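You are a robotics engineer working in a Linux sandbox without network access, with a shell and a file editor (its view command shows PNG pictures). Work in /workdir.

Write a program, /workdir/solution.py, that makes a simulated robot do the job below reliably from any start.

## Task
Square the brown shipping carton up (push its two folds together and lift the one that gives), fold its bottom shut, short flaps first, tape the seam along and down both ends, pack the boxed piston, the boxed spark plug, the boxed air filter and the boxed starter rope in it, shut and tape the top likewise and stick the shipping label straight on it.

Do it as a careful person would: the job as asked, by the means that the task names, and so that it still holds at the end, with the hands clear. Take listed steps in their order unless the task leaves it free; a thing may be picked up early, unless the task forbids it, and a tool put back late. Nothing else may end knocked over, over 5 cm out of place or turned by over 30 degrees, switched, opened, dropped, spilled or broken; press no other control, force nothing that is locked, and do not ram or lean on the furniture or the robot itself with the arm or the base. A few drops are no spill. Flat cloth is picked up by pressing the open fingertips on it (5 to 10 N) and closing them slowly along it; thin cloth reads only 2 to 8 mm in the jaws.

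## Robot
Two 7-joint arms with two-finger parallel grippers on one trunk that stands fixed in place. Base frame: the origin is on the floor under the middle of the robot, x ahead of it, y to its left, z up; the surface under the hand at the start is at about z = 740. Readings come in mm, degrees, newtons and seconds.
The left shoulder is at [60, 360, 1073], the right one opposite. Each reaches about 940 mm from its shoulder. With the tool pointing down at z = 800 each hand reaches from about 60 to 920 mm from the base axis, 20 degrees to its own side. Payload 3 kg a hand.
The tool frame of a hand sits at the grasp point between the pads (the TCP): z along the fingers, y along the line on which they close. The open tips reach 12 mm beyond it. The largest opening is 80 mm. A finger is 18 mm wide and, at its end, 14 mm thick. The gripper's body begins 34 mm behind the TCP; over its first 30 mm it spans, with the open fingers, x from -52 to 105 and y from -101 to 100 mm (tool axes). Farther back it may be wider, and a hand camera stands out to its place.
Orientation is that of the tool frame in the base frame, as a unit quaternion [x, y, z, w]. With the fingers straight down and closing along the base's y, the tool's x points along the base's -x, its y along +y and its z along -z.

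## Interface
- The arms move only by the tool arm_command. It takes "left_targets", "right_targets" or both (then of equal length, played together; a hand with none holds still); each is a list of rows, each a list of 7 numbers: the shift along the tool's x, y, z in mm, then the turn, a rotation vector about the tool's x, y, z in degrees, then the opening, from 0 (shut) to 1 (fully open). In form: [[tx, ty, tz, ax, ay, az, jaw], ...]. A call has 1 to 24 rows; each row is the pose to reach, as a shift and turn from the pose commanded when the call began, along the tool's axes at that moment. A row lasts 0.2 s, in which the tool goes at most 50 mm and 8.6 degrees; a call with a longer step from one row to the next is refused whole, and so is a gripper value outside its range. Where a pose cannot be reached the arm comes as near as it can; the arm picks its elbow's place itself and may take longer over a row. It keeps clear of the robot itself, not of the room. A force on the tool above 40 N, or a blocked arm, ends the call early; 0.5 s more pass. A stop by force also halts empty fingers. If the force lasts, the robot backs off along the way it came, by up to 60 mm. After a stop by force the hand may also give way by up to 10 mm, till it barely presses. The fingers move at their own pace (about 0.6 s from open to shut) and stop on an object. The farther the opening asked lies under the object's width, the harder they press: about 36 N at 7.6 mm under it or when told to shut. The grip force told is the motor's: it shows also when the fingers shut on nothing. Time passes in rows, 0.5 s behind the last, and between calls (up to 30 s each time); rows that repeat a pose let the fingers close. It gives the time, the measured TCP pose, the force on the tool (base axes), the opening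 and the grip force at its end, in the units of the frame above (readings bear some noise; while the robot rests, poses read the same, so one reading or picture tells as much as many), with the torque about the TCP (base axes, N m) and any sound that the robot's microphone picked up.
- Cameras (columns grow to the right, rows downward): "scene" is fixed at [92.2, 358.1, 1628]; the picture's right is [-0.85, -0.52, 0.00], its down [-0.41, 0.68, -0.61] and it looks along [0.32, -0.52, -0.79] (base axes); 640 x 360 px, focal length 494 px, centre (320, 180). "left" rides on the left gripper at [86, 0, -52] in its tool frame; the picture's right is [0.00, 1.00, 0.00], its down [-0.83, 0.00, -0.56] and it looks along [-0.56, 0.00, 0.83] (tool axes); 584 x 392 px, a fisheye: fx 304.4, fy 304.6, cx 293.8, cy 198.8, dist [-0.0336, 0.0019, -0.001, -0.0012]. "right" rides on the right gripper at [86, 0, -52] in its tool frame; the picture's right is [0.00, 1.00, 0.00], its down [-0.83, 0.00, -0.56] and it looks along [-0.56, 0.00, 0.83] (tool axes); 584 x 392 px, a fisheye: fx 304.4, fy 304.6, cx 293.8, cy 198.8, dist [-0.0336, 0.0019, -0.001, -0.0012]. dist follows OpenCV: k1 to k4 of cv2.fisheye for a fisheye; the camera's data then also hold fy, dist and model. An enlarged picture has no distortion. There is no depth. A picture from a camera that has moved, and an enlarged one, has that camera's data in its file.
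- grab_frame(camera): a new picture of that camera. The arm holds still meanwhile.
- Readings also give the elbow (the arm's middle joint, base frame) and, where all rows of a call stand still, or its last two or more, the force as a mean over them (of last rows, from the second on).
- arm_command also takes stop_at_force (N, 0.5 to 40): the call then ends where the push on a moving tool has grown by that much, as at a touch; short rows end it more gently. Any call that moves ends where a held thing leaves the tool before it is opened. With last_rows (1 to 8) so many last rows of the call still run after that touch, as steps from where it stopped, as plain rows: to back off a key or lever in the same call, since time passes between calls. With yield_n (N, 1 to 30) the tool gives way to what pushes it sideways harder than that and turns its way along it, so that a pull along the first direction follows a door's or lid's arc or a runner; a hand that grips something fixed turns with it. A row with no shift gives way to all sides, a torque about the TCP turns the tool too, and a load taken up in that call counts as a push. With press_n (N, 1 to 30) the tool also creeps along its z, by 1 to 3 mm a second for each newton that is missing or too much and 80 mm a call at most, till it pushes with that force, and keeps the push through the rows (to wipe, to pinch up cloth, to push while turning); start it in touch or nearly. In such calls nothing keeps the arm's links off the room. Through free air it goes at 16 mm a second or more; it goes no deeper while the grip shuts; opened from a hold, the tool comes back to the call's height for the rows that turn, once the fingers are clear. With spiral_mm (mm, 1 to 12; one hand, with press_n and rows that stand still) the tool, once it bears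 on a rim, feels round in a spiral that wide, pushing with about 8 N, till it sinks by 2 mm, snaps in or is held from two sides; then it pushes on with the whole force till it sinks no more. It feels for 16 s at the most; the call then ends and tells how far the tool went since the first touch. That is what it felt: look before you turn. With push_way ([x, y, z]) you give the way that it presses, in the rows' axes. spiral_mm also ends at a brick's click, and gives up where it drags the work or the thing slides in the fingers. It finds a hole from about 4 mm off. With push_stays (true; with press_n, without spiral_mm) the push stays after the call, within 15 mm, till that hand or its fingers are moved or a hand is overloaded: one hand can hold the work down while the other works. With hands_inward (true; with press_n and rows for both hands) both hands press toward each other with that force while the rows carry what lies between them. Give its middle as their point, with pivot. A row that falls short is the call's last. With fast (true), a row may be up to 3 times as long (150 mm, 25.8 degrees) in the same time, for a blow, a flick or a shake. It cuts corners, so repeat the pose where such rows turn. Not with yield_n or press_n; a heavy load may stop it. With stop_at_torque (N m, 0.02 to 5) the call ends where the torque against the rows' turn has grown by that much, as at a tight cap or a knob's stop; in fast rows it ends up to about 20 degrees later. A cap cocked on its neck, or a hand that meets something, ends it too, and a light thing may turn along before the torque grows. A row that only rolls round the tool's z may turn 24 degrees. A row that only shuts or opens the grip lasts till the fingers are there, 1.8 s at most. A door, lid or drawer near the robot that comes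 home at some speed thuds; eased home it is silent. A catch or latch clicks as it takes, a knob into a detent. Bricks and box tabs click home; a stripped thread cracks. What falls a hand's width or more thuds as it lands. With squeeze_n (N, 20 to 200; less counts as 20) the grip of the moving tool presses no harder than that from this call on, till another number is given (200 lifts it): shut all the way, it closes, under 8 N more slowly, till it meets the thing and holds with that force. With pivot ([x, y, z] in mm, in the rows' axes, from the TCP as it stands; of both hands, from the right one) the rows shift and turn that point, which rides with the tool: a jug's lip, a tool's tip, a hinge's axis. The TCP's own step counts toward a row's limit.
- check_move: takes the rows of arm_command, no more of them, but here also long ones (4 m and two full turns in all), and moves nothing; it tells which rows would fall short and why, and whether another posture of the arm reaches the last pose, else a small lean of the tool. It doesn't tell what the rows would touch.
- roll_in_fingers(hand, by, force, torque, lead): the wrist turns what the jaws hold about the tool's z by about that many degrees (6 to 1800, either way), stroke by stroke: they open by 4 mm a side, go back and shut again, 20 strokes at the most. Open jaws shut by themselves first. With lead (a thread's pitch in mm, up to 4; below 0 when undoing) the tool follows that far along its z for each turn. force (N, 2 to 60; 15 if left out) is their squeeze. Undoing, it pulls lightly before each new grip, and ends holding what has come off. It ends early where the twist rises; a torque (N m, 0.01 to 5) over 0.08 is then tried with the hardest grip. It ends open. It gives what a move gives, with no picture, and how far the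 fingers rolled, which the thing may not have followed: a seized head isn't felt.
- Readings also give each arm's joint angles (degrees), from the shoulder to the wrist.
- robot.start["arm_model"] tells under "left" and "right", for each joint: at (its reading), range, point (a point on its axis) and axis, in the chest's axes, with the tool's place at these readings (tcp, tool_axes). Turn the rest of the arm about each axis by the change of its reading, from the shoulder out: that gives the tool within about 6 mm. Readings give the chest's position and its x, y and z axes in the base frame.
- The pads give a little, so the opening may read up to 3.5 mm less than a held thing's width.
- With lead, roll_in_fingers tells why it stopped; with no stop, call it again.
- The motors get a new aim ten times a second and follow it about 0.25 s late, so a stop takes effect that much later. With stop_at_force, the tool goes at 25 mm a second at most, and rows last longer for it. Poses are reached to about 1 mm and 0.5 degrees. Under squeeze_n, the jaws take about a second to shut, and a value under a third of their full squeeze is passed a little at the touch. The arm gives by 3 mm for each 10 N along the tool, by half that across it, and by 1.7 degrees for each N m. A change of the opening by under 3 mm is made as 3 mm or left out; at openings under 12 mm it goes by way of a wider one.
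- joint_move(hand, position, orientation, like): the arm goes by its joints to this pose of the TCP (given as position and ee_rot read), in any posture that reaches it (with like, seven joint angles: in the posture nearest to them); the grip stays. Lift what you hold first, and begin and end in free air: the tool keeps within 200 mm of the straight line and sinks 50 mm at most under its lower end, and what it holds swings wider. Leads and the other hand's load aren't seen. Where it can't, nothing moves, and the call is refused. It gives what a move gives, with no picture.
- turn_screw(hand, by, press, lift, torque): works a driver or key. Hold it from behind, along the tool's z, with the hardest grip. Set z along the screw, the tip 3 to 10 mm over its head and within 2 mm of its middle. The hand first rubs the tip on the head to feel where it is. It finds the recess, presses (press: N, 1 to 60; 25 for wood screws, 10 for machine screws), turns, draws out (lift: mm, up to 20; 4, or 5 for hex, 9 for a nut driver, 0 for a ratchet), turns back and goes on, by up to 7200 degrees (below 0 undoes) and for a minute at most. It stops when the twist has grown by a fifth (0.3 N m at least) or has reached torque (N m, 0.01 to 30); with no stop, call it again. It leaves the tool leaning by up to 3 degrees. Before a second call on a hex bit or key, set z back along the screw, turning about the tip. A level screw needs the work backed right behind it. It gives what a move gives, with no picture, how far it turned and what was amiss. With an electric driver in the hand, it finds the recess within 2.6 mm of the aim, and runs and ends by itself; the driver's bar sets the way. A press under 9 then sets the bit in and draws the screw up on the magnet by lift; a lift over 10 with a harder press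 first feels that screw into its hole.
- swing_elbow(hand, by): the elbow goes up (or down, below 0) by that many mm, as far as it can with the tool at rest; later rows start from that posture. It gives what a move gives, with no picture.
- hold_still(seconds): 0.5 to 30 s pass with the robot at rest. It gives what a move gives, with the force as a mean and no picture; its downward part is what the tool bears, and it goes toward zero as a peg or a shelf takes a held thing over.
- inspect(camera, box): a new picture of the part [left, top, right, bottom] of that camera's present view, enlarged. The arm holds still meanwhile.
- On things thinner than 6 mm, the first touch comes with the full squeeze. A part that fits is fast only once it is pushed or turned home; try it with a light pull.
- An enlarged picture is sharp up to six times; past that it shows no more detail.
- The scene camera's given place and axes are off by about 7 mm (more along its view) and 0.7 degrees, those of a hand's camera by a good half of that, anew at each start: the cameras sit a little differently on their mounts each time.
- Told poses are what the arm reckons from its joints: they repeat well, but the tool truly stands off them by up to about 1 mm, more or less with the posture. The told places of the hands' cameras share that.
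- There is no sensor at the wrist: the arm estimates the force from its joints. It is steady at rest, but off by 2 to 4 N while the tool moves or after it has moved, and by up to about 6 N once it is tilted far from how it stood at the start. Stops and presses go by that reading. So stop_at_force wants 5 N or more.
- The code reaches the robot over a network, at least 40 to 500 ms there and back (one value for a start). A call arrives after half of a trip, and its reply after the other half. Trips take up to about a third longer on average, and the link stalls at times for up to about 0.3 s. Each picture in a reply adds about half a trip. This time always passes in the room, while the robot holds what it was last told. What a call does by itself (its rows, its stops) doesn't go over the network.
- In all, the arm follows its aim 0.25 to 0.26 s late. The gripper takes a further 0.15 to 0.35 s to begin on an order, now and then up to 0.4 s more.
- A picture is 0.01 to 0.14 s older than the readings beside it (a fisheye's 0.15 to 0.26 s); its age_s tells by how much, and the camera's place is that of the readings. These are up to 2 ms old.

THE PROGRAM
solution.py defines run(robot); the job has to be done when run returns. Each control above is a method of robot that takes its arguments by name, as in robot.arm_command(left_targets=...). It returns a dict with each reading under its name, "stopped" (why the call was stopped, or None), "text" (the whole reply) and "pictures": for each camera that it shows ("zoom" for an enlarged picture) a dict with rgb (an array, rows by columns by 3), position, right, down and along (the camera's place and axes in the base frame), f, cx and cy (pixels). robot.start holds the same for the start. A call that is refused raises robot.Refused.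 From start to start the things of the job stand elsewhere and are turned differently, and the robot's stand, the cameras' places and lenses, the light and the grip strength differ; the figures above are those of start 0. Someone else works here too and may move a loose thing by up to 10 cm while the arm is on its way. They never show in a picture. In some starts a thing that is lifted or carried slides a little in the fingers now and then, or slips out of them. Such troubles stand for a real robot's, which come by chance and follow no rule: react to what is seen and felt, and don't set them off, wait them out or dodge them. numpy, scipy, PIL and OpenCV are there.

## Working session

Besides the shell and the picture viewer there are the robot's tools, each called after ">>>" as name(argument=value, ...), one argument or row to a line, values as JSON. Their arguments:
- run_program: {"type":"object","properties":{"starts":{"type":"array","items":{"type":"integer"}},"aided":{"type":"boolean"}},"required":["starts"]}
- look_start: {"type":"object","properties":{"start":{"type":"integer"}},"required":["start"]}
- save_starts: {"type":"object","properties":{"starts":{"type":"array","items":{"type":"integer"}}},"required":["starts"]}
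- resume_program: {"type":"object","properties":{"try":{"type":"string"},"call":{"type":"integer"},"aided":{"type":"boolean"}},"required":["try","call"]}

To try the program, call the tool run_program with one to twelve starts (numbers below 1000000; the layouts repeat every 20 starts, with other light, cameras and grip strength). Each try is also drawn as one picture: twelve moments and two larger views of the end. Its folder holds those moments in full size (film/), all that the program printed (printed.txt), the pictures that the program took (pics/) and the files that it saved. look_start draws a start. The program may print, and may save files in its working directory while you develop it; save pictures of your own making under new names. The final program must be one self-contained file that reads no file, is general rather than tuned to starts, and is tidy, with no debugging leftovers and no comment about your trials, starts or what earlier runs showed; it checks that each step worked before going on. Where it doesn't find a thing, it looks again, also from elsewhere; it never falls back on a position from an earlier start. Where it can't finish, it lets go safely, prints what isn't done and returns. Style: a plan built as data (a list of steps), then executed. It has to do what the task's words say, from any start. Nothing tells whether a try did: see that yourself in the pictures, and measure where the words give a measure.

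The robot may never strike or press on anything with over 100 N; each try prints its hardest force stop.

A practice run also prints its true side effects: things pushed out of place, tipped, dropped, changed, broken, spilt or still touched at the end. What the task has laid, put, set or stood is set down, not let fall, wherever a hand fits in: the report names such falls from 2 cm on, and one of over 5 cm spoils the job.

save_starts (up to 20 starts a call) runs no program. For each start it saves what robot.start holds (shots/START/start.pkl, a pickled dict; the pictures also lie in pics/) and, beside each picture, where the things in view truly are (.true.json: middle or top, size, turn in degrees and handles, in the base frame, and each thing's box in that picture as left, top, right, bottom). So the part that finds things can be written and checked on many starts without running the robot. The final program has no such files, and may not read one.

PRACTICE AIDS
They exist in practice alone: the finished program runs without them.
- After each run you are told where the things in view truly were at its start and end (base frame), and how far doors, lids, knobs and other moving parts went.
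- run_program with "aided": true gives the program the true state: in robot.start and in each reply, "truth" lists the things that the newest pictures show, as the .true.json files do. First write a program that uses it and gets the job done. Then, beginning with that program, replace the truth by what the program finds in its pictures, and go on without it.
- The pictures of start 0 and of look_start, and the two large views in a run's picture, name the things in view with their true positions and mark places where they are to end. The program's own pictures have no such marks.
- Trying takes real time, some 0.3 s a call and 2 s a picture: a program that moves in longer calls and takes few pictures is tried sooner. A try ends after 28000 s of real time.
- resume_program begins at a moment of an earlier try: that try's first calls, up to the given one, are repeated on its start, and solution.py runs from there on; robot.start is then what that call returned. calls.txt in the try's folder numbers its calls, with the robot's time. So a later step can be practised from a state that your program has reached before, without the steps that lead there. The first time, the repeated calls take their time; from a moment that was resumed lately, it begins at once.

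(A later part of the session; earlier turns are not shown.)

```bash
cd /workdir && sed -n 1,330p src/skills.py
```

```text
# ---------------------------------------------------------------- poses of the hands

ALOFT = 1270.0                          # the tape gun swings clear of the carton at this height
CARRY = 1060.0                          # a box carried at this height clears the standing flaps
SQUARE_YAW = 266.0                      # the flat carton's heading at which both arms squeeze best
LEG = 48.0                              # how far the tape runs down an end wall
LABEL_OFFSET = -43.0                    # from the seam to the label's middle
GUN_GRIP = tool_axes(vec(sin(26), 0, -cos(26)), X)      # so that the handle rests against the hand
GUN_RODS = [(vec(-105, 0, 0), vec(0, 0, 0), 16, 4), (vec(40, 5, 0), vec(170, -25, 0), 26, 5), (vec(48, 48, 0), vec(95, 48, 0), 28, 2)]
PARTS = {'tape gun': [(vec(-52, 0, 0), vec(130, 22, 28)), (vec(150, -15, 0), vec(80, 60, 52)),
                      *[(HUB, vec(a, b, 52)) for a, b in ((108, 40), (80, 80), (40, 108))]],
         'label': [(-FEEDER[2] / 2 * Z, LABEL + FEEDER[2] * Z), (vec(0, 26, -FEEDER[2] / 2), FEEDER)]}
RISING = [(2, 0, 3, 22, 12, 0), (7, 0, 3, 22, 12, 0), (12, 0, 3, 18, 12, 0), (20, 8, 3, 12, 14, 0), (30, 20, 3, 10, 18, 0),
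          (45, 48, 3, 8, 24, 0), (60, 85, 14, 6, 30, 0), (75, 120, 28, 4, 38, 0), (84, 135, 34, 2, 44, 3), (90, 135, 34, 0, 46, 6)]


def way_up(side, pose):
    """Out of a wall's way: up, then on up to where the arm is at ease while the hand rights itself."""
    lean = level(-pose.R[:, 2], 0)
    righted = Rotation.align_vectors([-Z], [pose.R[:, 2]])[0].as_matrix() @ pose.R
    return [pose.by(60 * Z + 25 * lean), Pose(at_ease(side, pose.p + 90 * lean, HIGH), righted, pose.jaw)]


def on_folds(fold, along, angle, slide, left_tilt, squeeze, right_tilt, press):
    """The hands on the two folds of the lying tube, opened to this angle and slid along from where its low fold was."""
    low, inset = fold + slide * along, squeeze / 2 - BOARD * sin(angle)
    left = on_wall(low + inset * along + (2 * TIP_X * sin(left_tilt) - .5) * Z, -along, Z, left_tilt, 36)
    high = low + (LENGTH - inset + WIDTH * cos(angle)) * along + (WIDTH * sin(angle) + BOARD - press) * Z
    right = on_wall(high, along, Z, -right_tilt, 36)
    return left, right.by(8.4 * right.R[:, 2])


def squeezing(tube):
    """How the hands raise the lying tube: their poses by its angle, and the pairs to go through, the first still off the folds."""
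    angle = min(90 + tube.skew, 80)
    stages = [[np.interp(angle, *np.array(RISING).T[[0, i]]) for i in range(6)]] + [stage for stage in RISING if stage[0] > angle + 1]
    pair = partial(on_folds, level(tube.c - ((LENGTH + WIDTH * cos(angle)) / 2 + stages[0][1]) * tube.along, TABLE + BOARD), tube.along)
    return pair, [pair(*stages[0][:3], -20, *stages[0][4:])] + [pair(*stage) for stage in stages]


class Clasp(namedtuple('Clasp', 'back up lead jaw')):
    """Both hands on the end walls: the fingers lie `back` and `up` from the walls' middle, and the hands are rolled by `lead`."""

    def poses(self, c, yaw, roll, tilt, squeeze=12):
        along = heading(yaw)
        middle = c + turn(along, -roll) @ (self.back * heading(yaw + 90) + self.up * Z)
        return [on_wall(middle + k * (LENGTH / 2 + BOARD - squeeze / 2) * along, k * along, turn(along, -roll - self.lead) @ Z, tilt, self.jaw)
                for k in (-1, 1)]


STANDING_UP, TURNING_OVER = Clasp(-28, 35, 10, 14), Clasp(0, -22, 0, 36)


class Flap(namedtuple('Flap', 'hinge inward R')):
    """A point of a flap's hinge, the way it folds, and how the hand is turned that works on it."""

    @classmethod
    def of(cls, carton, index):
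        k, R = (1, -1, -1, 1)[index], tool_axes(-Z, -carton.across)
        if index > 1:
            return cls(carton.c + k * WIDTH / 2 * carton.across + WALL / 2 * Z, -k * carton.across, R)
        hinge = carton.c + k * LENGTH / 2 * carton.along + 23 * heading(carton.yaw + 90 + carton.skew) + (WALL / 2 - 4) * Z
        return cls(hinge, -k * carton.along, R)

    def point(self, angle, reach, off):
        return self.hinge + reach * (Z * cos(angle) + self.inward * sin(angle)) + off * (Z * sin(angle) - self.inward * cos(angle))

    def on_edge(self, angle, lift=0):
        edge = self.point(angle, FLAP, BOARD / 2) + BOARD / 2 * sin(angle) * Z
        return Pose(edge - 7 * self.inward * sin(angle) ** 8 + (TIP + lift) * Z, self.R, 0)

    def leading(self, angle, reach=48, off=0):
        return Pose(self.point(angle, reach, BOARD + off) - self.inward * (28 + TIP_Y * np.clip((95 - angle) / 10, 0, 1)) + TIP * Z, self.R, 56)

    def pinched(self, jaw):
        return Pose(self.hinge + self.inward * (jaw / 2 - BOARD) + (TIP - 41) * Z, self.R, jaw)


def rolling(carton, along, height, lean=0):
    """The right hand's pose for the roller's axis that far along the seam and over it; lean tips the handle ahead."""
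    nose, trail = -(Z * cos(lean) + carton.along * sin(lean)), Z * sin(lean) - carton.along * cos(lean)
    axes = np.column_stack([nose, trail, np.cross(nose, trail)])
    return Pose(carton.top + along * carton.along + height * Z - axes @ ROLLER, axes @ GUN_GRIP, 0)


def pressing(point, back, jaw):
    """The edges of both fingertips on a level face, the hand leaning toward `back`."""
    R = tool_axes(-Z * cos(25) - back * sin(25), back)
    return Pose(point - R @ vec(TIP_X, 0, TIP), R, jaw)


def straddling(carton, angle, lift=0, reach=74):
    """One finger on each long flap, near its edge, where the flaps stand at this angle."""
    apart = WIDTH / 2 - reach * sin(angle - 6) + BOARD * cos(angle)
    height = reach * cos(angle) + BOARD * (sin(angle) - 1) + lift
    point = carton.top + 75 * carton.along - 3 * cos(angle) * carton.across + height * Z
    return pressing(point, heading(carton.yaw - 148), min(80, 2 * apart / cos(32)))


def beside_seam(carton, lift):
    return pressing(carton.top + 15 * carton.along - 64 * carton.across + lift * Z, -carton.across, 30)


def pinching(bend, forward, tilt, jaw=0, back=0):
    """The left hand on the label's end, which rises by tilt from where it bends."""
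    R = tool_axes(forward * cos(tilt) - Z * sin(tilt), np.cross(forward, Z))
    tips = bend - (22 + back) * R[:, 2]
    R = turn(Z * cos(tilt) + forward * sin(tilt), 20) @ R
    return Pose(tips - TIP * R[:, 2], R, jaw)


Grip = namedtuple('Grip', 'merit pose width hang')


def grips(box, obstacles):
    """The grips across a box that clear its neighbours, rolled if need be; the box then hangs that far below the TCP."""
    for quarter, roll in product(range(4), (0, -6, 6, -12, 12, -17, 17)):
        length, width = box.size[[quarter % 2, 1 - quarter % 2]]
        toward, jaw = heading(box.yaw + 90 * quarter), width + 22
        point = box.c + np.clip(49 - length / 2, 0, length / 2 - 11) * toward
        height = max(box.size[2] - 6, 29, TIP + 5 + (jaw / 2 + TIP_Y) * abs(sin(roll)))
        pose = Pose(level(point, TABLE + height), turn(toward, roll) @ tool_axes(-Z, toward), jaw)
        room = clearance(obstacles, hand_points(pose))
        if jaw < 84 and room > 6:
            yield Grip(min(room, 20) / 4 - abs(roll) / 4, pose, width, height - width / 2 * abs(sin(roll)))


def way_down(grip):
    """The left hand's way to a grip, from where the arm is at ease."""
    return [Pose(at_ease('left', grip.p, HIGH), tool_axes(-Z, level(grip.R[:, 0], 0)), grip.jaw), grip.by(120 * Z), grip]


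# ---------------------------------------------------------------- the job

class Job:
    """The steps of the job and their checks; each raises Trouble if it finds something amiss."""

    def __init__(self, robot):
        self.hands = Hands(robot)
        self.eyes = Eyes(robot, self.hands)
        self.edge = self.berth = None
        self.carton = Carton(vec(500, -180, TABLE), 280)
        self.things = {}                # what lies on the table, by name
        self.rests = {}                 # for a hand that holds something: the pose in which it took it
        self.stacks = {-1: 0, 1: 0}     # heights of the near and the far stack in the carton
        self.sight = (None, None)       # the finder and the hands' state of the last look at the carton

    # ------------------------------------------------------------ small moves and looks

    def lift(self, side):
        self.hands.go(side, self.hands.aim[side].at(max(HIGH, self.hands.aim[side].p[2])), speed=35, loose=side not in self.rests)

    def park(self, side):
        if max(self.hands.aim[side].gap(PARKED[side])) > 5:
            self.hands.ready(side, [PARKED[side]])

    def approach(self, pairs):
        """Brings both hands to just above the first of these pairs of poses, ready to follow them."""
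        self.park('left')
        left, right = ([*way_up(side, path[0])[::-1], *path, *way_up(side, path[-1])] for side, path in zip(SIDES, zip(*pairs)))
        self.hands.ready('left', left, self.hands.ready('right', right))
        self.hands.both((left[1], right[1]), speed=35)

    def withdraw(self, *sides):
        self.hands.move(speed=30, loose=True, **{side: way_up(side, self.hands.aim[side]) for side in sides})

    def grasp(self, side, grip, name, finder, width):
        """Hovers over the grip, sees that the thing is still there, and takes it."""
        hands, thing = self.hands, self.things[name]
        hands.go(side, grip.by(70 * Z), speed=35)
        hands.trim(side)
        seen = finder([self.eyes.view(side)], thing, 20)
        require(seen and np.linalg.norm(seen.c - thing.c) < 12 and abs(seen.yaw - thing.yaw) < 8, f'the {name} is no longer where it was')
        hands.go(side, grip.by(30 * Z), speed=15)
        hands.go(side, grip, touch=8)
        require(hands.pose(side).p[2] < grip.p[2] + 5, f'something is in the way to the {name}')
        hands.set_jaw(side, 0, 6)
        self.rests[side] = grip
        hands.shift(side, 20 * Z, speed=6)
        require(abs(hands.pose(side).jaw - width) < 6, f'the {name} is not in the hand')

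    def put_back(self, side):
        """Sets what the hand holds down where it took it."""
        hands, rest = self.hands, self.rests[side]
        height = ALOFT if hands.arms[side].load else HIGH
        hands.go(side, hands.aim[side].at(height), speed=25)
        hands.ready(side, [rest.opened(0).at(height), rest.opened(0)])
        hands.go(side, rest.opened(0).by(35 * Z), speed=25)
        hands.go(side, rest.opened(0).by(-3 * Z), touch=6)
        hands.set_jaw(side, rest.jaw)
        self.release(side)
        hands.shift(side, 40 * Z, speed=12, loose=True)
        self.lift(side)

    def release(self, side):
        self.rests.pop(side, None)
        self.hands.arms[side].load = []

    def let_go(self):
        """Backs both hands out of whatever they were at, and puts back what they hold."""
        hands = self.hands
        for side in SIDES[::-1]:
            try:
                pose = hands.aim[side]
                if side in self.rests and hands.pose(side).jaw < 10:
                    self.release(side)
                if pose.p[2] < HIGH - 5:
                    outward = self.carton.outward(pose.p)
                    jaw = pose.jaw if side in self.rests else min(80, pose.jaw + 20)
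                    hands.go(side, *[pose.opened(jaw)] * 3, pose.opened(jaw).by(20 * outward + 10 * Z), speed=8, loose=True)
                    hands.go(side, hands.aim[side].at(max(1000, pose.p[2] + 30)), speed=15, loose=True)
                    self.withdraw(side)
            except Trouble as trouble:
                print(f'The {side} hand is hindered: {trouble}.')
        for side in list(self.rests):
            try:
                self.put_back(side)
            except Trouble as trouble:
                print(f'The {side} hand cannot put down what it holds: {trouble}.')

    def see_carton(self, finder, z=TABLE):
        if self.sight[0] is not finder or self.sight[1] is not self.hands.reply:
            self.park('left')
            self.carton = self.eyes.find('carton', 'right', finder, self.carton._replace(c=level(self.carton.c, z)), height=1300)
            self.sight = (finder, self.hands.reply)
        return self.carton

    def see(self, name, side, finder):
        self.park(SIDES[side == 'left'])
        self.things[name] = self.eyes.find(name, side, finder, self.things[name])
        return self.things[name]

    def clutter(self, but=None):
        return [part for name, thing in self.things.items() if name != but
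                for part in ([thing.part(*part) for part in PARTS[name]] if name in PARTS else [thing])]

    # ------------------------------------------------------------ surveying

    def survey(self):
        """Finds the table's edge and everything on the table."""
        eyes = self.eyes
        right, left = eyes.scan('right'), eyes.scan('left')
        edge = self.edge = find_table_edge([right[2], left[2]])
        searches = [('carton', 'right', right[2:3], find_tube, Carton(vec(edge + 170, -180, TABLE), 280), 240),
                    ('tape gun', 'right', right[3:], find_gun, Thing(vec(edge + 180, -500, TABLE + 29), 0, np.zeros(3)), 150),
                    ('label', 'left', left[2:], find_label, Thing(vec(edge + 330, 170, TABLE + FEEDER[2]), 270, LABEL), 300)]
        searches += [(name, 'left', left[::2], partial(find_box, name), Thing(vec(edge + 230, 170, TABLE), 0, size), 300)
                     for name, (size, *_) in BOXES.items()]
        searches += [('leaflet', 'right', right[:3], find_leaflet, Thing(vec(edge + 510, -220, TABLE + 133), 270, LEAFLET, -27), 240)]
        for name, side, views, finder, guess, reach in searches:
            self.park(SIDES[side == 'left'])
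            self.things[name] = finder(views, guess, reach) or eyes.find(name, side, finder, guess, reach)
        self.carton = self.things.pop('carton')
        for arm in self.hands.arms.values():
            arm.obstacles = [self.things['leaflet']]

    def check_found(self):
        require(self.things.keys() == {*BOXES, *PARTS, 'leaflet'}, 'not all things are found')

    def choose_berth(self):
        """Where the carton is worked on: within easy reach, and with room for the hands at both its ends."""
        x, y, yaw = (np.interp(self.edge, (230, 330, 430), values) for values in ((448, 498, 532), (-200, -200, -180), (249, 241, 236)))
        easiest, clutter = Carton(vec(x, y, UPRIGHT), yaw), self.clutter()

        def merit(place):
            hands = [hand_points(pose) for pose in TURNING_OVER.poses(place.c, place.yaw, 180, 118, -36)]
            room = min(clearance(clutter, np.vstack(hands)), clearance(clutter, place.box.points()) - 20)
            return min(room, 15) - np.linalg.norm(place.c - easiest.c) / 10

        self.berth = max((easiest._replace(c=easiest.c + vec(x, y, 0)) for x in (-15, 0, 15) for y in range(-45, 76, 15)), key=merit)

    # ------------------------------------------------------------ squaring

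    def room_for_squaring(self, flat):
        """The nearest place for the flat carton where the hands fit beside both folds."""
        clutter = self.clutter()
        points = np.vstack([thing.points() for thing in clutter])
        points = points[points[:, 2] < TABLE + 140]
        paths = zip(*squeezing(Carton(np.zeros(3), 0, -88))[1])
        hands = np.vstack([hand_points(pose) for path in paths for a, b in zip(path, path[1:]) for pose in [a, *a.toward(b, 2)][:2]])
        hands = np.unique(hands[hands[:, 2] < TABLE + FEEDER[2] + 10].round(), axis=0)
        untouched = min(5, flat.distances(points).min())

        def merit(goal):
            room = clearance(clutter, level(goal.c, 0) + hands @ goal.axes.T)
            way = [Thing(flat.c + k * (goal.c - flat.c), flat.yaw + k * (goal.yaw - flat.yaw), flat.size) for k in (.25, .5, .75, 1)]
            rubbing = max(untouched - min(step.distances(points).min() for step in way), self.edge + 90 - goal.c[0], 0)
            moved = np.linalg.norm(goal.c - flat.c) + 2 * abs(goal.yaw - flat.yaw)
            cramped = max(0, abs(goal.yaw - SQUARE_YAW) - (goal.c[0] - 320) / 20) + max(0, abs(goal.c[0] - 530) - 90) / 4
            return min(room, 14) + 2 * min(room, 7) - 2 * rubbing - .04 * moved - 2 * (moved > 0) - 2 * cramped

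        return max((Thing(flat.c + vec(x, y, 0), yaw, flat.size) for x in range(-90, 76, 15) for y in range(-75, 76, 15)
                    for yaw in (flat.yaw, *(SQUARE_YAW + np.arange(-12, 13, 6)))), key=merit)

    def make_room(self):
        """Slides the flat carton under the fingertips to where it can be squared."""
        hands, tube = self.hands, self.see_carton(find_tube)
        flat = Thing(level(tube.c, TABLE + 5), tube.yaw, vec(LENGTH + WIDTH, WALL + 2 * FLAP, 10))
        goal = self.room_for_squaring(flat)
        if tube.skew > -80 or np.allclose([*goal.c, goal.yaw], [*flat.c, flat.yaw]):
            return

        def pair(k, height):
            c, along = flat.c + k * (goal.c - flat.c), heading(flat.yaw + k * (goal.yaw - flat.yaw))
            return [Pose(level(c + off * along, TABLE + height + TIP), tool_axes(-Z, np.sign(off) * along), 36) for off in (-95, 135)]

        self.approach([pair(k, 10) for k in (0, .5, 1)])
        hands.both(pair(0, 40), speed=20)
        hands.both(pair(0, 16), speed=8)
        hands.both(pair(0, 5), speed=2)
        self.carton = tube._replace(c=goal.c, yaw=goal.yaw)
        hands.both(*[pair(k, 5) for k in np.linspace(.2, 1, 5)], speed=6, spin=2)
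        hands.both(pair(1, 20), speed=5)
        self.withdraw(*SIDES)

    def square_up(self):
        """Squeezes the folds together, lifts the one that gives and bends the tube past square, so that it stays."""
        self.make_room()
        hands, tube = self.hands, self.see_carton(find_tube)
        along, (pair, (wide, *rising)) = tube.along, squeezing(tube)

        def leaning(*angles, press=0):
            return [pair(angle, 135, 0, 0, 46, press)[1] for angle in angles]

        self.approach([wide, *rising])
        hands.both([pose.by(30 * Z) for pose in wide], speed=15)
        hands.both([pose.by(12 * Z) for pose in wide], speed=6)
        hands.both(wide, speed=4)
        hands.both(rising[0], speed=3)
        hands.both(rising[1], speed=2)
```

```bash
cd /workdir && sed -n 330,640p src/skills.py
```

```text
        hands.both(rising[1], speed=2)
        self.carton = tube._replace(c=tube.c + 45 * along)
        hands.both(*rising[2:], speed=5, spin=2)
        hands.shift('left', -20 * along + 20 * Z, speed=5)
        self.withdraw('left')
        self.park('left')
        hands.go('right', *leaning(100, 110, 120, 128, press=6), speed=6)
        hands.go('right', *leaning(138, press=6), touch=10)
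        hands.go('right', *leaning(125, 112, 100), speed=8)
        hands.shift('right', 25 * along + 35 * Z, speed=6)
        hands.shift('right', 40 * along + 30 * Z, speed=15)
        self.withdraw('right')

    def check_square(self):
        require(abs(self.see_carton(find_tube).skew) < 20, 'the carton does not stay square')

    # ------------------------------------------------------------ carrying the carton

    def transport(self, clasp, stages):
        """Clasps the carton by its end walls, carries it through the stages (middle, yaw, roll, hands' tilt) and lets go."""
        hands = self.hands
        pairs = [clasp.poses(*stage) for stage in stages]
        wide, free = clasp.poses(*stages[0], -36), clasp.poses(*stages[-1], -36)
        self.approach([wide, *pairs, free])
        hands.both(wide, speed=15)
        unloaded = hands.force('left') - hands.force('right')
        hands.both(pairs[0], speed=4)
        require((unloaded - hands.force('left') + hands.force('right')) @ heading(stages[0][1]) > 10, 'the carton is not between the hands')
        hands.both(*pairs[1:-1], speed=14, spin=5)
        self.carton = Carton(*stages[-1][:2])
        hands.both(pairs[-1], speed=4)
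        hands.both(free, speed=6)
        self.withdraw(*SIDES)

    def stand_up(self):
        """Stands the tube on its top flaps at the berth."""
        self.choose_berth()
        tube, goal, yaw = self.see_carton(find_tube), level(self.berth.c, ON_FLAPS), self.berth.yaw
        self.transport(STANDING_UP, [(tube.c + lift * Z, tube.yaw, 0, 45) for lift in (0, 70)] + [
            (goal + lift * Z, yaw, roll, tilt) for lift, roll, tilt in ((55, 25, 55), (55, 60, 70), (35, 90, 82), (10, 90, 82), (-1, 90, 82))])

    def turn_upright(self):
        """Rolls the carton over, onto its taped bottom."""
        self.choose_berth()
        carton, goal, yaw = self.see_carton(find_shut_carton, ON_FLAPS), self.berth.c, self.berth.yaw
        self.transport(TURNING_OVER, [(carton.c + lift * Z, carton.yaw, 0, 47) for lift in (0, 40)]
                       + [(level(goal, ON_FLAPS + 55), yaw, roll, 55 + roll / 3) for roll in range(0, 181, 30)]
                       + [(goal + lift * Z, yaw, 180, 118) for lift in (10, -1)])

    def check_standing(self, z):
        self.see_carton(find_carton, z)

    # ------------------------------------------------------------ flaps

    def tip_flap(self, flap, angle, final):
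        """Sets the shut fingertips on the edge of a flap that stands at this angle, and leads it inward along its arc."""
        hands, on_edge = self.hands, flap.on_edge
        hands.go('right', on_edge(angle, 25), speed=35)
        hands.trim('right')
        hands.go('right', on_edge(angle, 5), speed=8)
        require(hands.go('right', on_edge(angle, -7), touch=5) or angle > 10, 'the fingers missed the edge of a flap')
        felt = np.clip(hands.aim['right'].p[2] - on_edge(angle).p[2], -3, 3)
        hands.go('right', *[on_edge(at, felt + lift) for at, lift in ((0, -4), (5, -5), (10, -5), (20, -3.5), (30, -1)) if at >= angle], speed=5)
        hands.go('right', *[on_edge(at) for at in np.linspace(40, final, 5)], speed=8)
        hands.go('right', *[on_edge(at, 5) for at in (70, 55, 40)], on_edge(40, 45), speed=18)

    def crease_flap(self, flap):
        """Leads a half folded short flap into the carton and pinches it against its wall, so that it springs back to level."""
        hands, first, opened = self.hands, flap.leading(35, off=8), flap.pinched(56).by(-4 * flap.inward)
        hands.go('right', first.at(hands.aim['right'].p[2]), first, speed=20)
        hands.go('right', *[flap.leading(angle) for angle in (45, 60, 75, 85, 95, 110, 125)], flap.leading(138, 50), speed=7, loose=True)
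        hands.go('right', *[flap.pinched(jaw) for jaw in (40, 40, 30, 30, 23, 23, 23)], speed=6, loose=True)
        hands.go('right', *[opened] * 3, opened.by(45 * Z), speed=12, loose=True)
        hands.shift('right', 110 * Z, speed=30)

    def fold(self, z, index):
        carton = self.see_carton(find_carton, z)
        flap, angle = Flap.of(carton, index), (*carton.flaps, 0)[index]
        self.carton = carton._replace(flaps=(*carton.flaps[:index], 60))
        first, last = flap.on_edge(angle) if angle < 30 else flap.leading(35), flap.pinched(40) if index < 2 else flap.on_edge(90)
        self.hands.ready('right', [first.at(HIGH), first, flap.on_edge(80), last, last.at(HIGH)])
        if angle < 30:
            self.tip_flap(flap, angle, 80 if index < 2 else 91)
        if index < 2:
            self.crease_flap(flap)
        self.lift('right')

    def check_folded(self, z, index):
        angle = (*self.see_carton(find_carton, z).flaps, 0)[index]
        require(angle > (70 if index < 2 else 30), f'the flap stands at {angle:.0f} degrees')

    # ------------------------------------------------------------ packing

    def see_boxes(self, name):
        """Looks at this box and its neighbours; returns what is around it."""
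        self.see(name, 'left', partial(find_box, name))
        for other in BOXES.keys() & self.things.keys() - {name}:
            self.things[other] = find_box(other, [self.eyes.views['left']], self.things[other], 20) or self.things[other]
        return [*self.clutter(but=name), self.carton.box]

    def draw_clear(self, name, obstacles):
        """Drags a box under the shut fingertips to where the hand has room to take it."""
        hands, box = self.hands, self.things[name]

        def merit(way):
            goal = box._replace(c=box.c + way)
            free = min(clearance(obstacles, box.points() + k * way) for k in (.3, .6, 1))
            best = max((grip.merit for grip in grips(goal, obstacles)), default=-9)
            return best - max(0, 8 - free, self.edge + 60 - goal.c[0]) - np.linalg.norm(way) / 25

        way = max((length * heading(yaw) for length in (25, 45, 70) for yaw in range(0, 360, 30)), key=merit)
        tops = [Pose(box.c + (box.size[2] / 2 + TIP) * Z, tool_axes(-Z, heading(yaw)), 0) for yaw in range(90, 271, 15)]
        top = max(tops, key=lambda pose: min(20, *(clearance(obstacles, hand_points(pose.by(k * way))) for k in (0, 1))))
        hands.ready('left', [*way_down(top), top.by(way)])
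        hands.go('left', top.by(120 * Z), top.by(20 * Z), speed=30)
        require(hands.go('left', top.by(-8 * Z), touch=6), f'the fingers missed the {name}')
        self.things[name] = box._replace(c=box.c + way)
        hands.shift('left', way - 2 * Z, speed=5)
        hands.shift('left', 25 * Z, speed=8)
        self.lift('left')

    def best_grip(self, name, obstacles, final):
        """The grip on a box with most room around the hand, most ease for the arm and least turning to the final pose."""
        options = [grip._replace(merit=grip.merit - grip.pose.gap(final)[1] / 200) for grip in grips(self.things[name], obstacles)]
        require(options, 'there is no room for the hand')
        best = Grip(-np.inf, None, 0, 0)
        for grip in sorted(options, key=lambda grip: -grip.merit):
            if grip.merit > best.merit:
                ease = self.hands.arms['left'].best_posture(way_down(grip.pose), self.hands.joints('left'), [None] * 3)[1]
                best = max(best, grip._replace(merit=grip.merit - max(0, 8 - ease)), key=lambda grip: grip.merit)
        return best

    def pack(self, name):
        """Sets a box on the lower of two stacks in the carton's middle, where the short flaps pass them."""
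        hands, carton = self.hands, self.see_carton(find_carton, UPRIGHT)
        obstacles = self.see_boxes(name)
        if not any(grips(self.things[name], obstacles)):
            self.draw_clear(name, obstacles)
            obstacles = self.see_boxes(name)
        side = min(self.stacks, key=self.stacks.get)
        floor = Pose(level(carton.c + 28 * side * carton.across, TABLE + BOARD + self.stacks[side]), tool_axes(-Z, -side * carton.across), 0)
        _, grip, width, hang = self.best_grip(name, obstacles, floor)
        way, place = way_down(grip), floor.by(hang * Z)
        hands.ready('left', way)
        hands.go('left', way[1], speed=35)
        self.grasp('left', grip, name, partial(find_box, name), width)
        hands.go('left', way[1].opened(0), way[0].opened(0).at(CARRY), speed=25)
        hands.ready('left', [place.at(CARRY), place])
        hands.go('left', place.by(175 * Z), speed=20)
        hands.trim('left')
        hands.go('left', place.by(110 * Z), speed=8)
        hands.go('left', place.by(35 * Z), speed=12)
        hands.go('left', place.at(max(place.p[2] - 3, TABLE + 35)), touch=6)
        require(abs(hands.pose('left').jaw - width) < 6, f'the {name} is no longer in the hand')
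        hands.set_jaw('left', width + 18)
        self.release('left')
        self.stacks[side] += self.things.pop(name).size[2]
        hands.shift('left', 30 * Z, speed=8)
        hands.go('left', hands.aim['left'].at(CARRY), speed=20)
        self.lift('left')

    def check_packed(self, name):
        self.see_carton(find_carton, UPRIGHT)
        require(name not in self.things, f'the {name} is not in the carton')

    # ------------------------------------------------------------ taping

    def take_gun(self):
        hands, gun = self.hands, self.see('tape gun', 'right', find_gun)
        grip = Pose(gun.c, gun.axes @ GUN_GRIP, 46)
        hands.ready('right', [grip.at(HIGH), grip])
        self.grasp('right', grip, 'tape gun', find_gun, HANDLE_WIDTH)
        hands.arms['right'].load = [(a @ GUN_GRIP, b @ GUN_GRIP, radius, n) for a, b, radius, n in GUN_RODS]
        hands.shift('right', 40 * Z, speed=12)
        hands.go('right', hands.aim['right'].at(ALOFT), speed=25)

    def hold_shut(self, carton):
        """Brings the gun to the seam's first end and presses the long flaps down with the left hand."""
        hands, roller, near = self.hands, partial(rolling, carton), -carton.across
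        route = [roller(-115, 0).by(160 * near).at(ALOFT), roller(-175, 50).by(110 * near), roller(-160, -60), roller(-135, 12), roller(-100, 12),
                 roller(0, 12, 10), roller(112, 12, 10), roller(112, 12, 63), roller(135, -66, 63), roller(140, -66, 34), roller(200, 60, 25)]
        postures = hands.ready('right', route)
        hands.go('right', *route[1:3], speed=20)
        above, shut, aside = straddling(carton, 35, 25), straddling(carton, 90), beside_seam(carton, 0)
        hands.ready('left', [above.by(200 * near + 60 * Z), above, shut, shut, aside, aside], postures[[2, 2, 2, 4, 4, 5]])
        hands.go('left', above, speed=30)
        hands.trim('left')
        hands.go('left', *[straddling(carton, angle) for angle in (35, *range(42, 91, 6))], speed=4)
        hands.go('left', shut.by(-14 * Z), speed=2)
        require(hands.pose('left').p[2] < shut.p[2] + 4, 'the long flaps do not lie flat')

    def bear(self, pose, normal, force, unloaded):
        """Eases the roller onto a face till it bears on it with this force; returns the shift that took."""
        hands, arm = self.hands, pose.R @ GUN_GRIP.T @ ROLLER / 1000
        compliance, weights = .25 + 18 * np.sum(np.cross(arm, normal) ** 2), vec(1, 18)[:, None]
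        wrenches = np.array([(weights * [axis, np.cross(arm, axis)]).ravel() for axis in np.eye(3)]).T
        shift = 0
        for _ in range(12):
            hands.go('right', pose.by(-shift * normal), speed=3)
            missing = force - normal @ np.linalg.lstsq(wrenches, (weights * (hands.wrench('right') - unloaded)).ravel())[0]
            if abs(missing) < force / 5:
                return -shift * normal
            shift += np.clip(missing * compliance, -3, 3)
        raise Trouble('the roller does not meet the carton')

    def roll_tape(self, carton):
        """Rolls the tape up the first end, along the seam and down the other end, and cuts it."""
        hands, roller, along = self.hands, partial(rolling, carton), carton.along
        hands.go('right', roller(-150, -LEG), speed=10)
        hands.trim('right')
        unloaded = hands.wrench('right')
        off = self.bear(roller(-142, -LEG), -along, 3.5, unloaded)
        hands.go('right', *[roller(*at).by(off) for at in ((-138, -LEG), (-134, -LEG), (-134, -LEG), (-134, -4), (-132, 2), (-131, 7))], speed=4)
        hands.go('right', roller(-116, 9), speed=4)
        off = self.bear(roller(-100, 9), Z, 9, unloaded)
        hands.go('left', straddling(carton, 90, 25), beside_seam(carton, 25), beside_seam(carton, 6), speed=15, spin=6)
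        hands.go('left', beside_seam(carton, -14), speed=2)
        hands.go('right', roller(-40, 9, 10).by(off), roller(112, 9, 10).by(off), speed=8)
        hands.go('right', *[roller(112, 9 - lean / 40, lean).by(off) for lean in (25, 40, 52, 63)], speed=8, spin=2.5)
        hands.go('right', *[roller(*at, 63).by(off) for at in ((124, 7), (134, 5), (143, -1), (147, -19), (143, -19))], speed=4)
        hands.trim('right')
        unloaded = hands.wrench('right')
        off = self.bear(roller(139, -19, 63), along, 6, unloaded)
        off += self.bear(roller(139, -34, 63).by(off), along, 6, unloaded)
        hands.go('right', roller(139, -LEG, 63).by(off), speed=4)
        hands.heard.clear()
        for lean in (50, 44, 41, 38, 35, 32):
            hands.go('right', roller(128 + max(12, 26 * cos(lean) - 11 * sin(lean)), -LEG, lean).by(off), speed=3, spin=2)
            if any('snap' in sound for sound in hands.heard):
                break
        hands.go('right', roller(165, -LEG, lean), speed=5)
        hands.go('right', roller(200, 60, 25), speed=15)

    def tape(self, z):
        carton = self.see_carton(find_carton, z)
        self.take_gun()
        self.hold_shut(carton)
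        self.roll_tape(carton)
        self.withdraw('left')
        self.park('left')
        self.put_back('right')

    def check_taped(self, z):
        """Sees that the flaps stay shut, and that the tape runs along the seam and down both ends."""
        views = {}
        for side, k in (('right', 1), ('left', -1)):
            end = self.carton.top + k * LENGTH / 2 * self.carton.along
            views[k] = self.eyes.look(side, at_ease(side, end + k * 250 * self.carton.along, HIGH + 20), end)
        carton = self.see_carton(find_shut_carton, z)
        views[0] = self.eyes.views['right']
        shown = taped_parts(views, carton)

    # ------------------------------------------------------------ label

    def lay_label(self):
        """Peels the label off its feeder and lays it on the near long flap, far end first."""
        hands, carton = self.hands, self.see_carton(find_shut_carton, UPRIGHT)
        label = self.see('label', 'left', find_label)
        forward = heading(label.yaw + 90)
        pinch = pinching(label.c - 19 * forward, forward, 35, 56)
        before, off = pinch.by(-50 * forward), pinch.opened(0).by(200 * Z - 30 * forward)
        hands.ready('left', [before.by(200 * Z), before, pinch, off])
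        hands.go('left', before, speed=25)
        hands.trim('left')
        hands.go('left', pinch, speed=8)
        hands.set_jaw('left', 0, 6)
        hands.go('left', pinch.opened(0).by(35 * Z - 15 * forward), speed=4, loose=True)
        hands.go('left', off, speed=20, loose=True)
        far_end = carton.top + LABEL_OFFSET * carton.across + LABEL[1] / 2 * carton.along

        def laying(slope, tilt, lift=0, jaw=0, back=0):
            return pinching(far_end + LABEL[1] * 2 / 3 * (Z * sin(slope) - carton.along * cos(slope)) + lift * Z, carton.along, tilt, jaw, back)

        hands.ready('left', [laying(47, 35, 90), laying(47, 35), laying(0, 58), laying(0, 58, 120)])
        hands.go('left', laying(47, 35, 10), speed=10, loose=True)
        hands.trim('left')
        hands.go('left', laying(47, 35, -1), laying(35, 41), laying(25, 47), laying(12, 54), laying(0, 58, 2.5), speed=4, loose=True)
        hands.set_jaw('left', 16)
        hands.go('left', laying(0, 58, 2.5, 16, 30), speed=3, loose=True)
        hands.go('left', laying(0, 58, 120, 16, 30), speed=20)
        self.withdraw('left')

    def label_on_carton(self):
        carton = self.see_carton(find_shut_carton, UPRIGHT)
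        label = find_label([self.eyes.views['right']], Thing(carton.top + LABEL_OFFSET * carton.across, carton.yaw + 90, LABEL), 35)
        require(label, 'the label is not on the carton')
        return label

    def press_label(self):
        hands, label = self.hands, self.label_on_carton()
        spots = [Pose(label.c + off * label.axes[:, 1] + TIP * Z, tool_axes(-Z, self.carton.along), 24) for off in (-38, 0, 38)]
        hands.ready('right', [spots[0].at(HIGH), *spots])
        for spot in spots:
            hands.go('right', spot.by(12 * Z), speed=30)
            require(hands.go('right', spot.by(-12 * Z), touch=10), 'the fingers do not meet the label')
            hands.go('right', *[hands.aim['right']] * 3, spot.by(12 * Z), speed=8)
        self.lift('right')

    def check_label(self):
        slant = wrap(self.label_on_carton().yaw - self.carton.yaw - 90)
        require(abs(slant) < 6, f'the label is {abs(slant):.0f} degrees askew')

    def clear_hands(self):
        for side in SIDES:
            self.park(side)

    def check_clear(self):
        require(all(self.hands.pose(side).p[2] > HIGH - 20 for side in SIDES), 'a hand is not clear')
```

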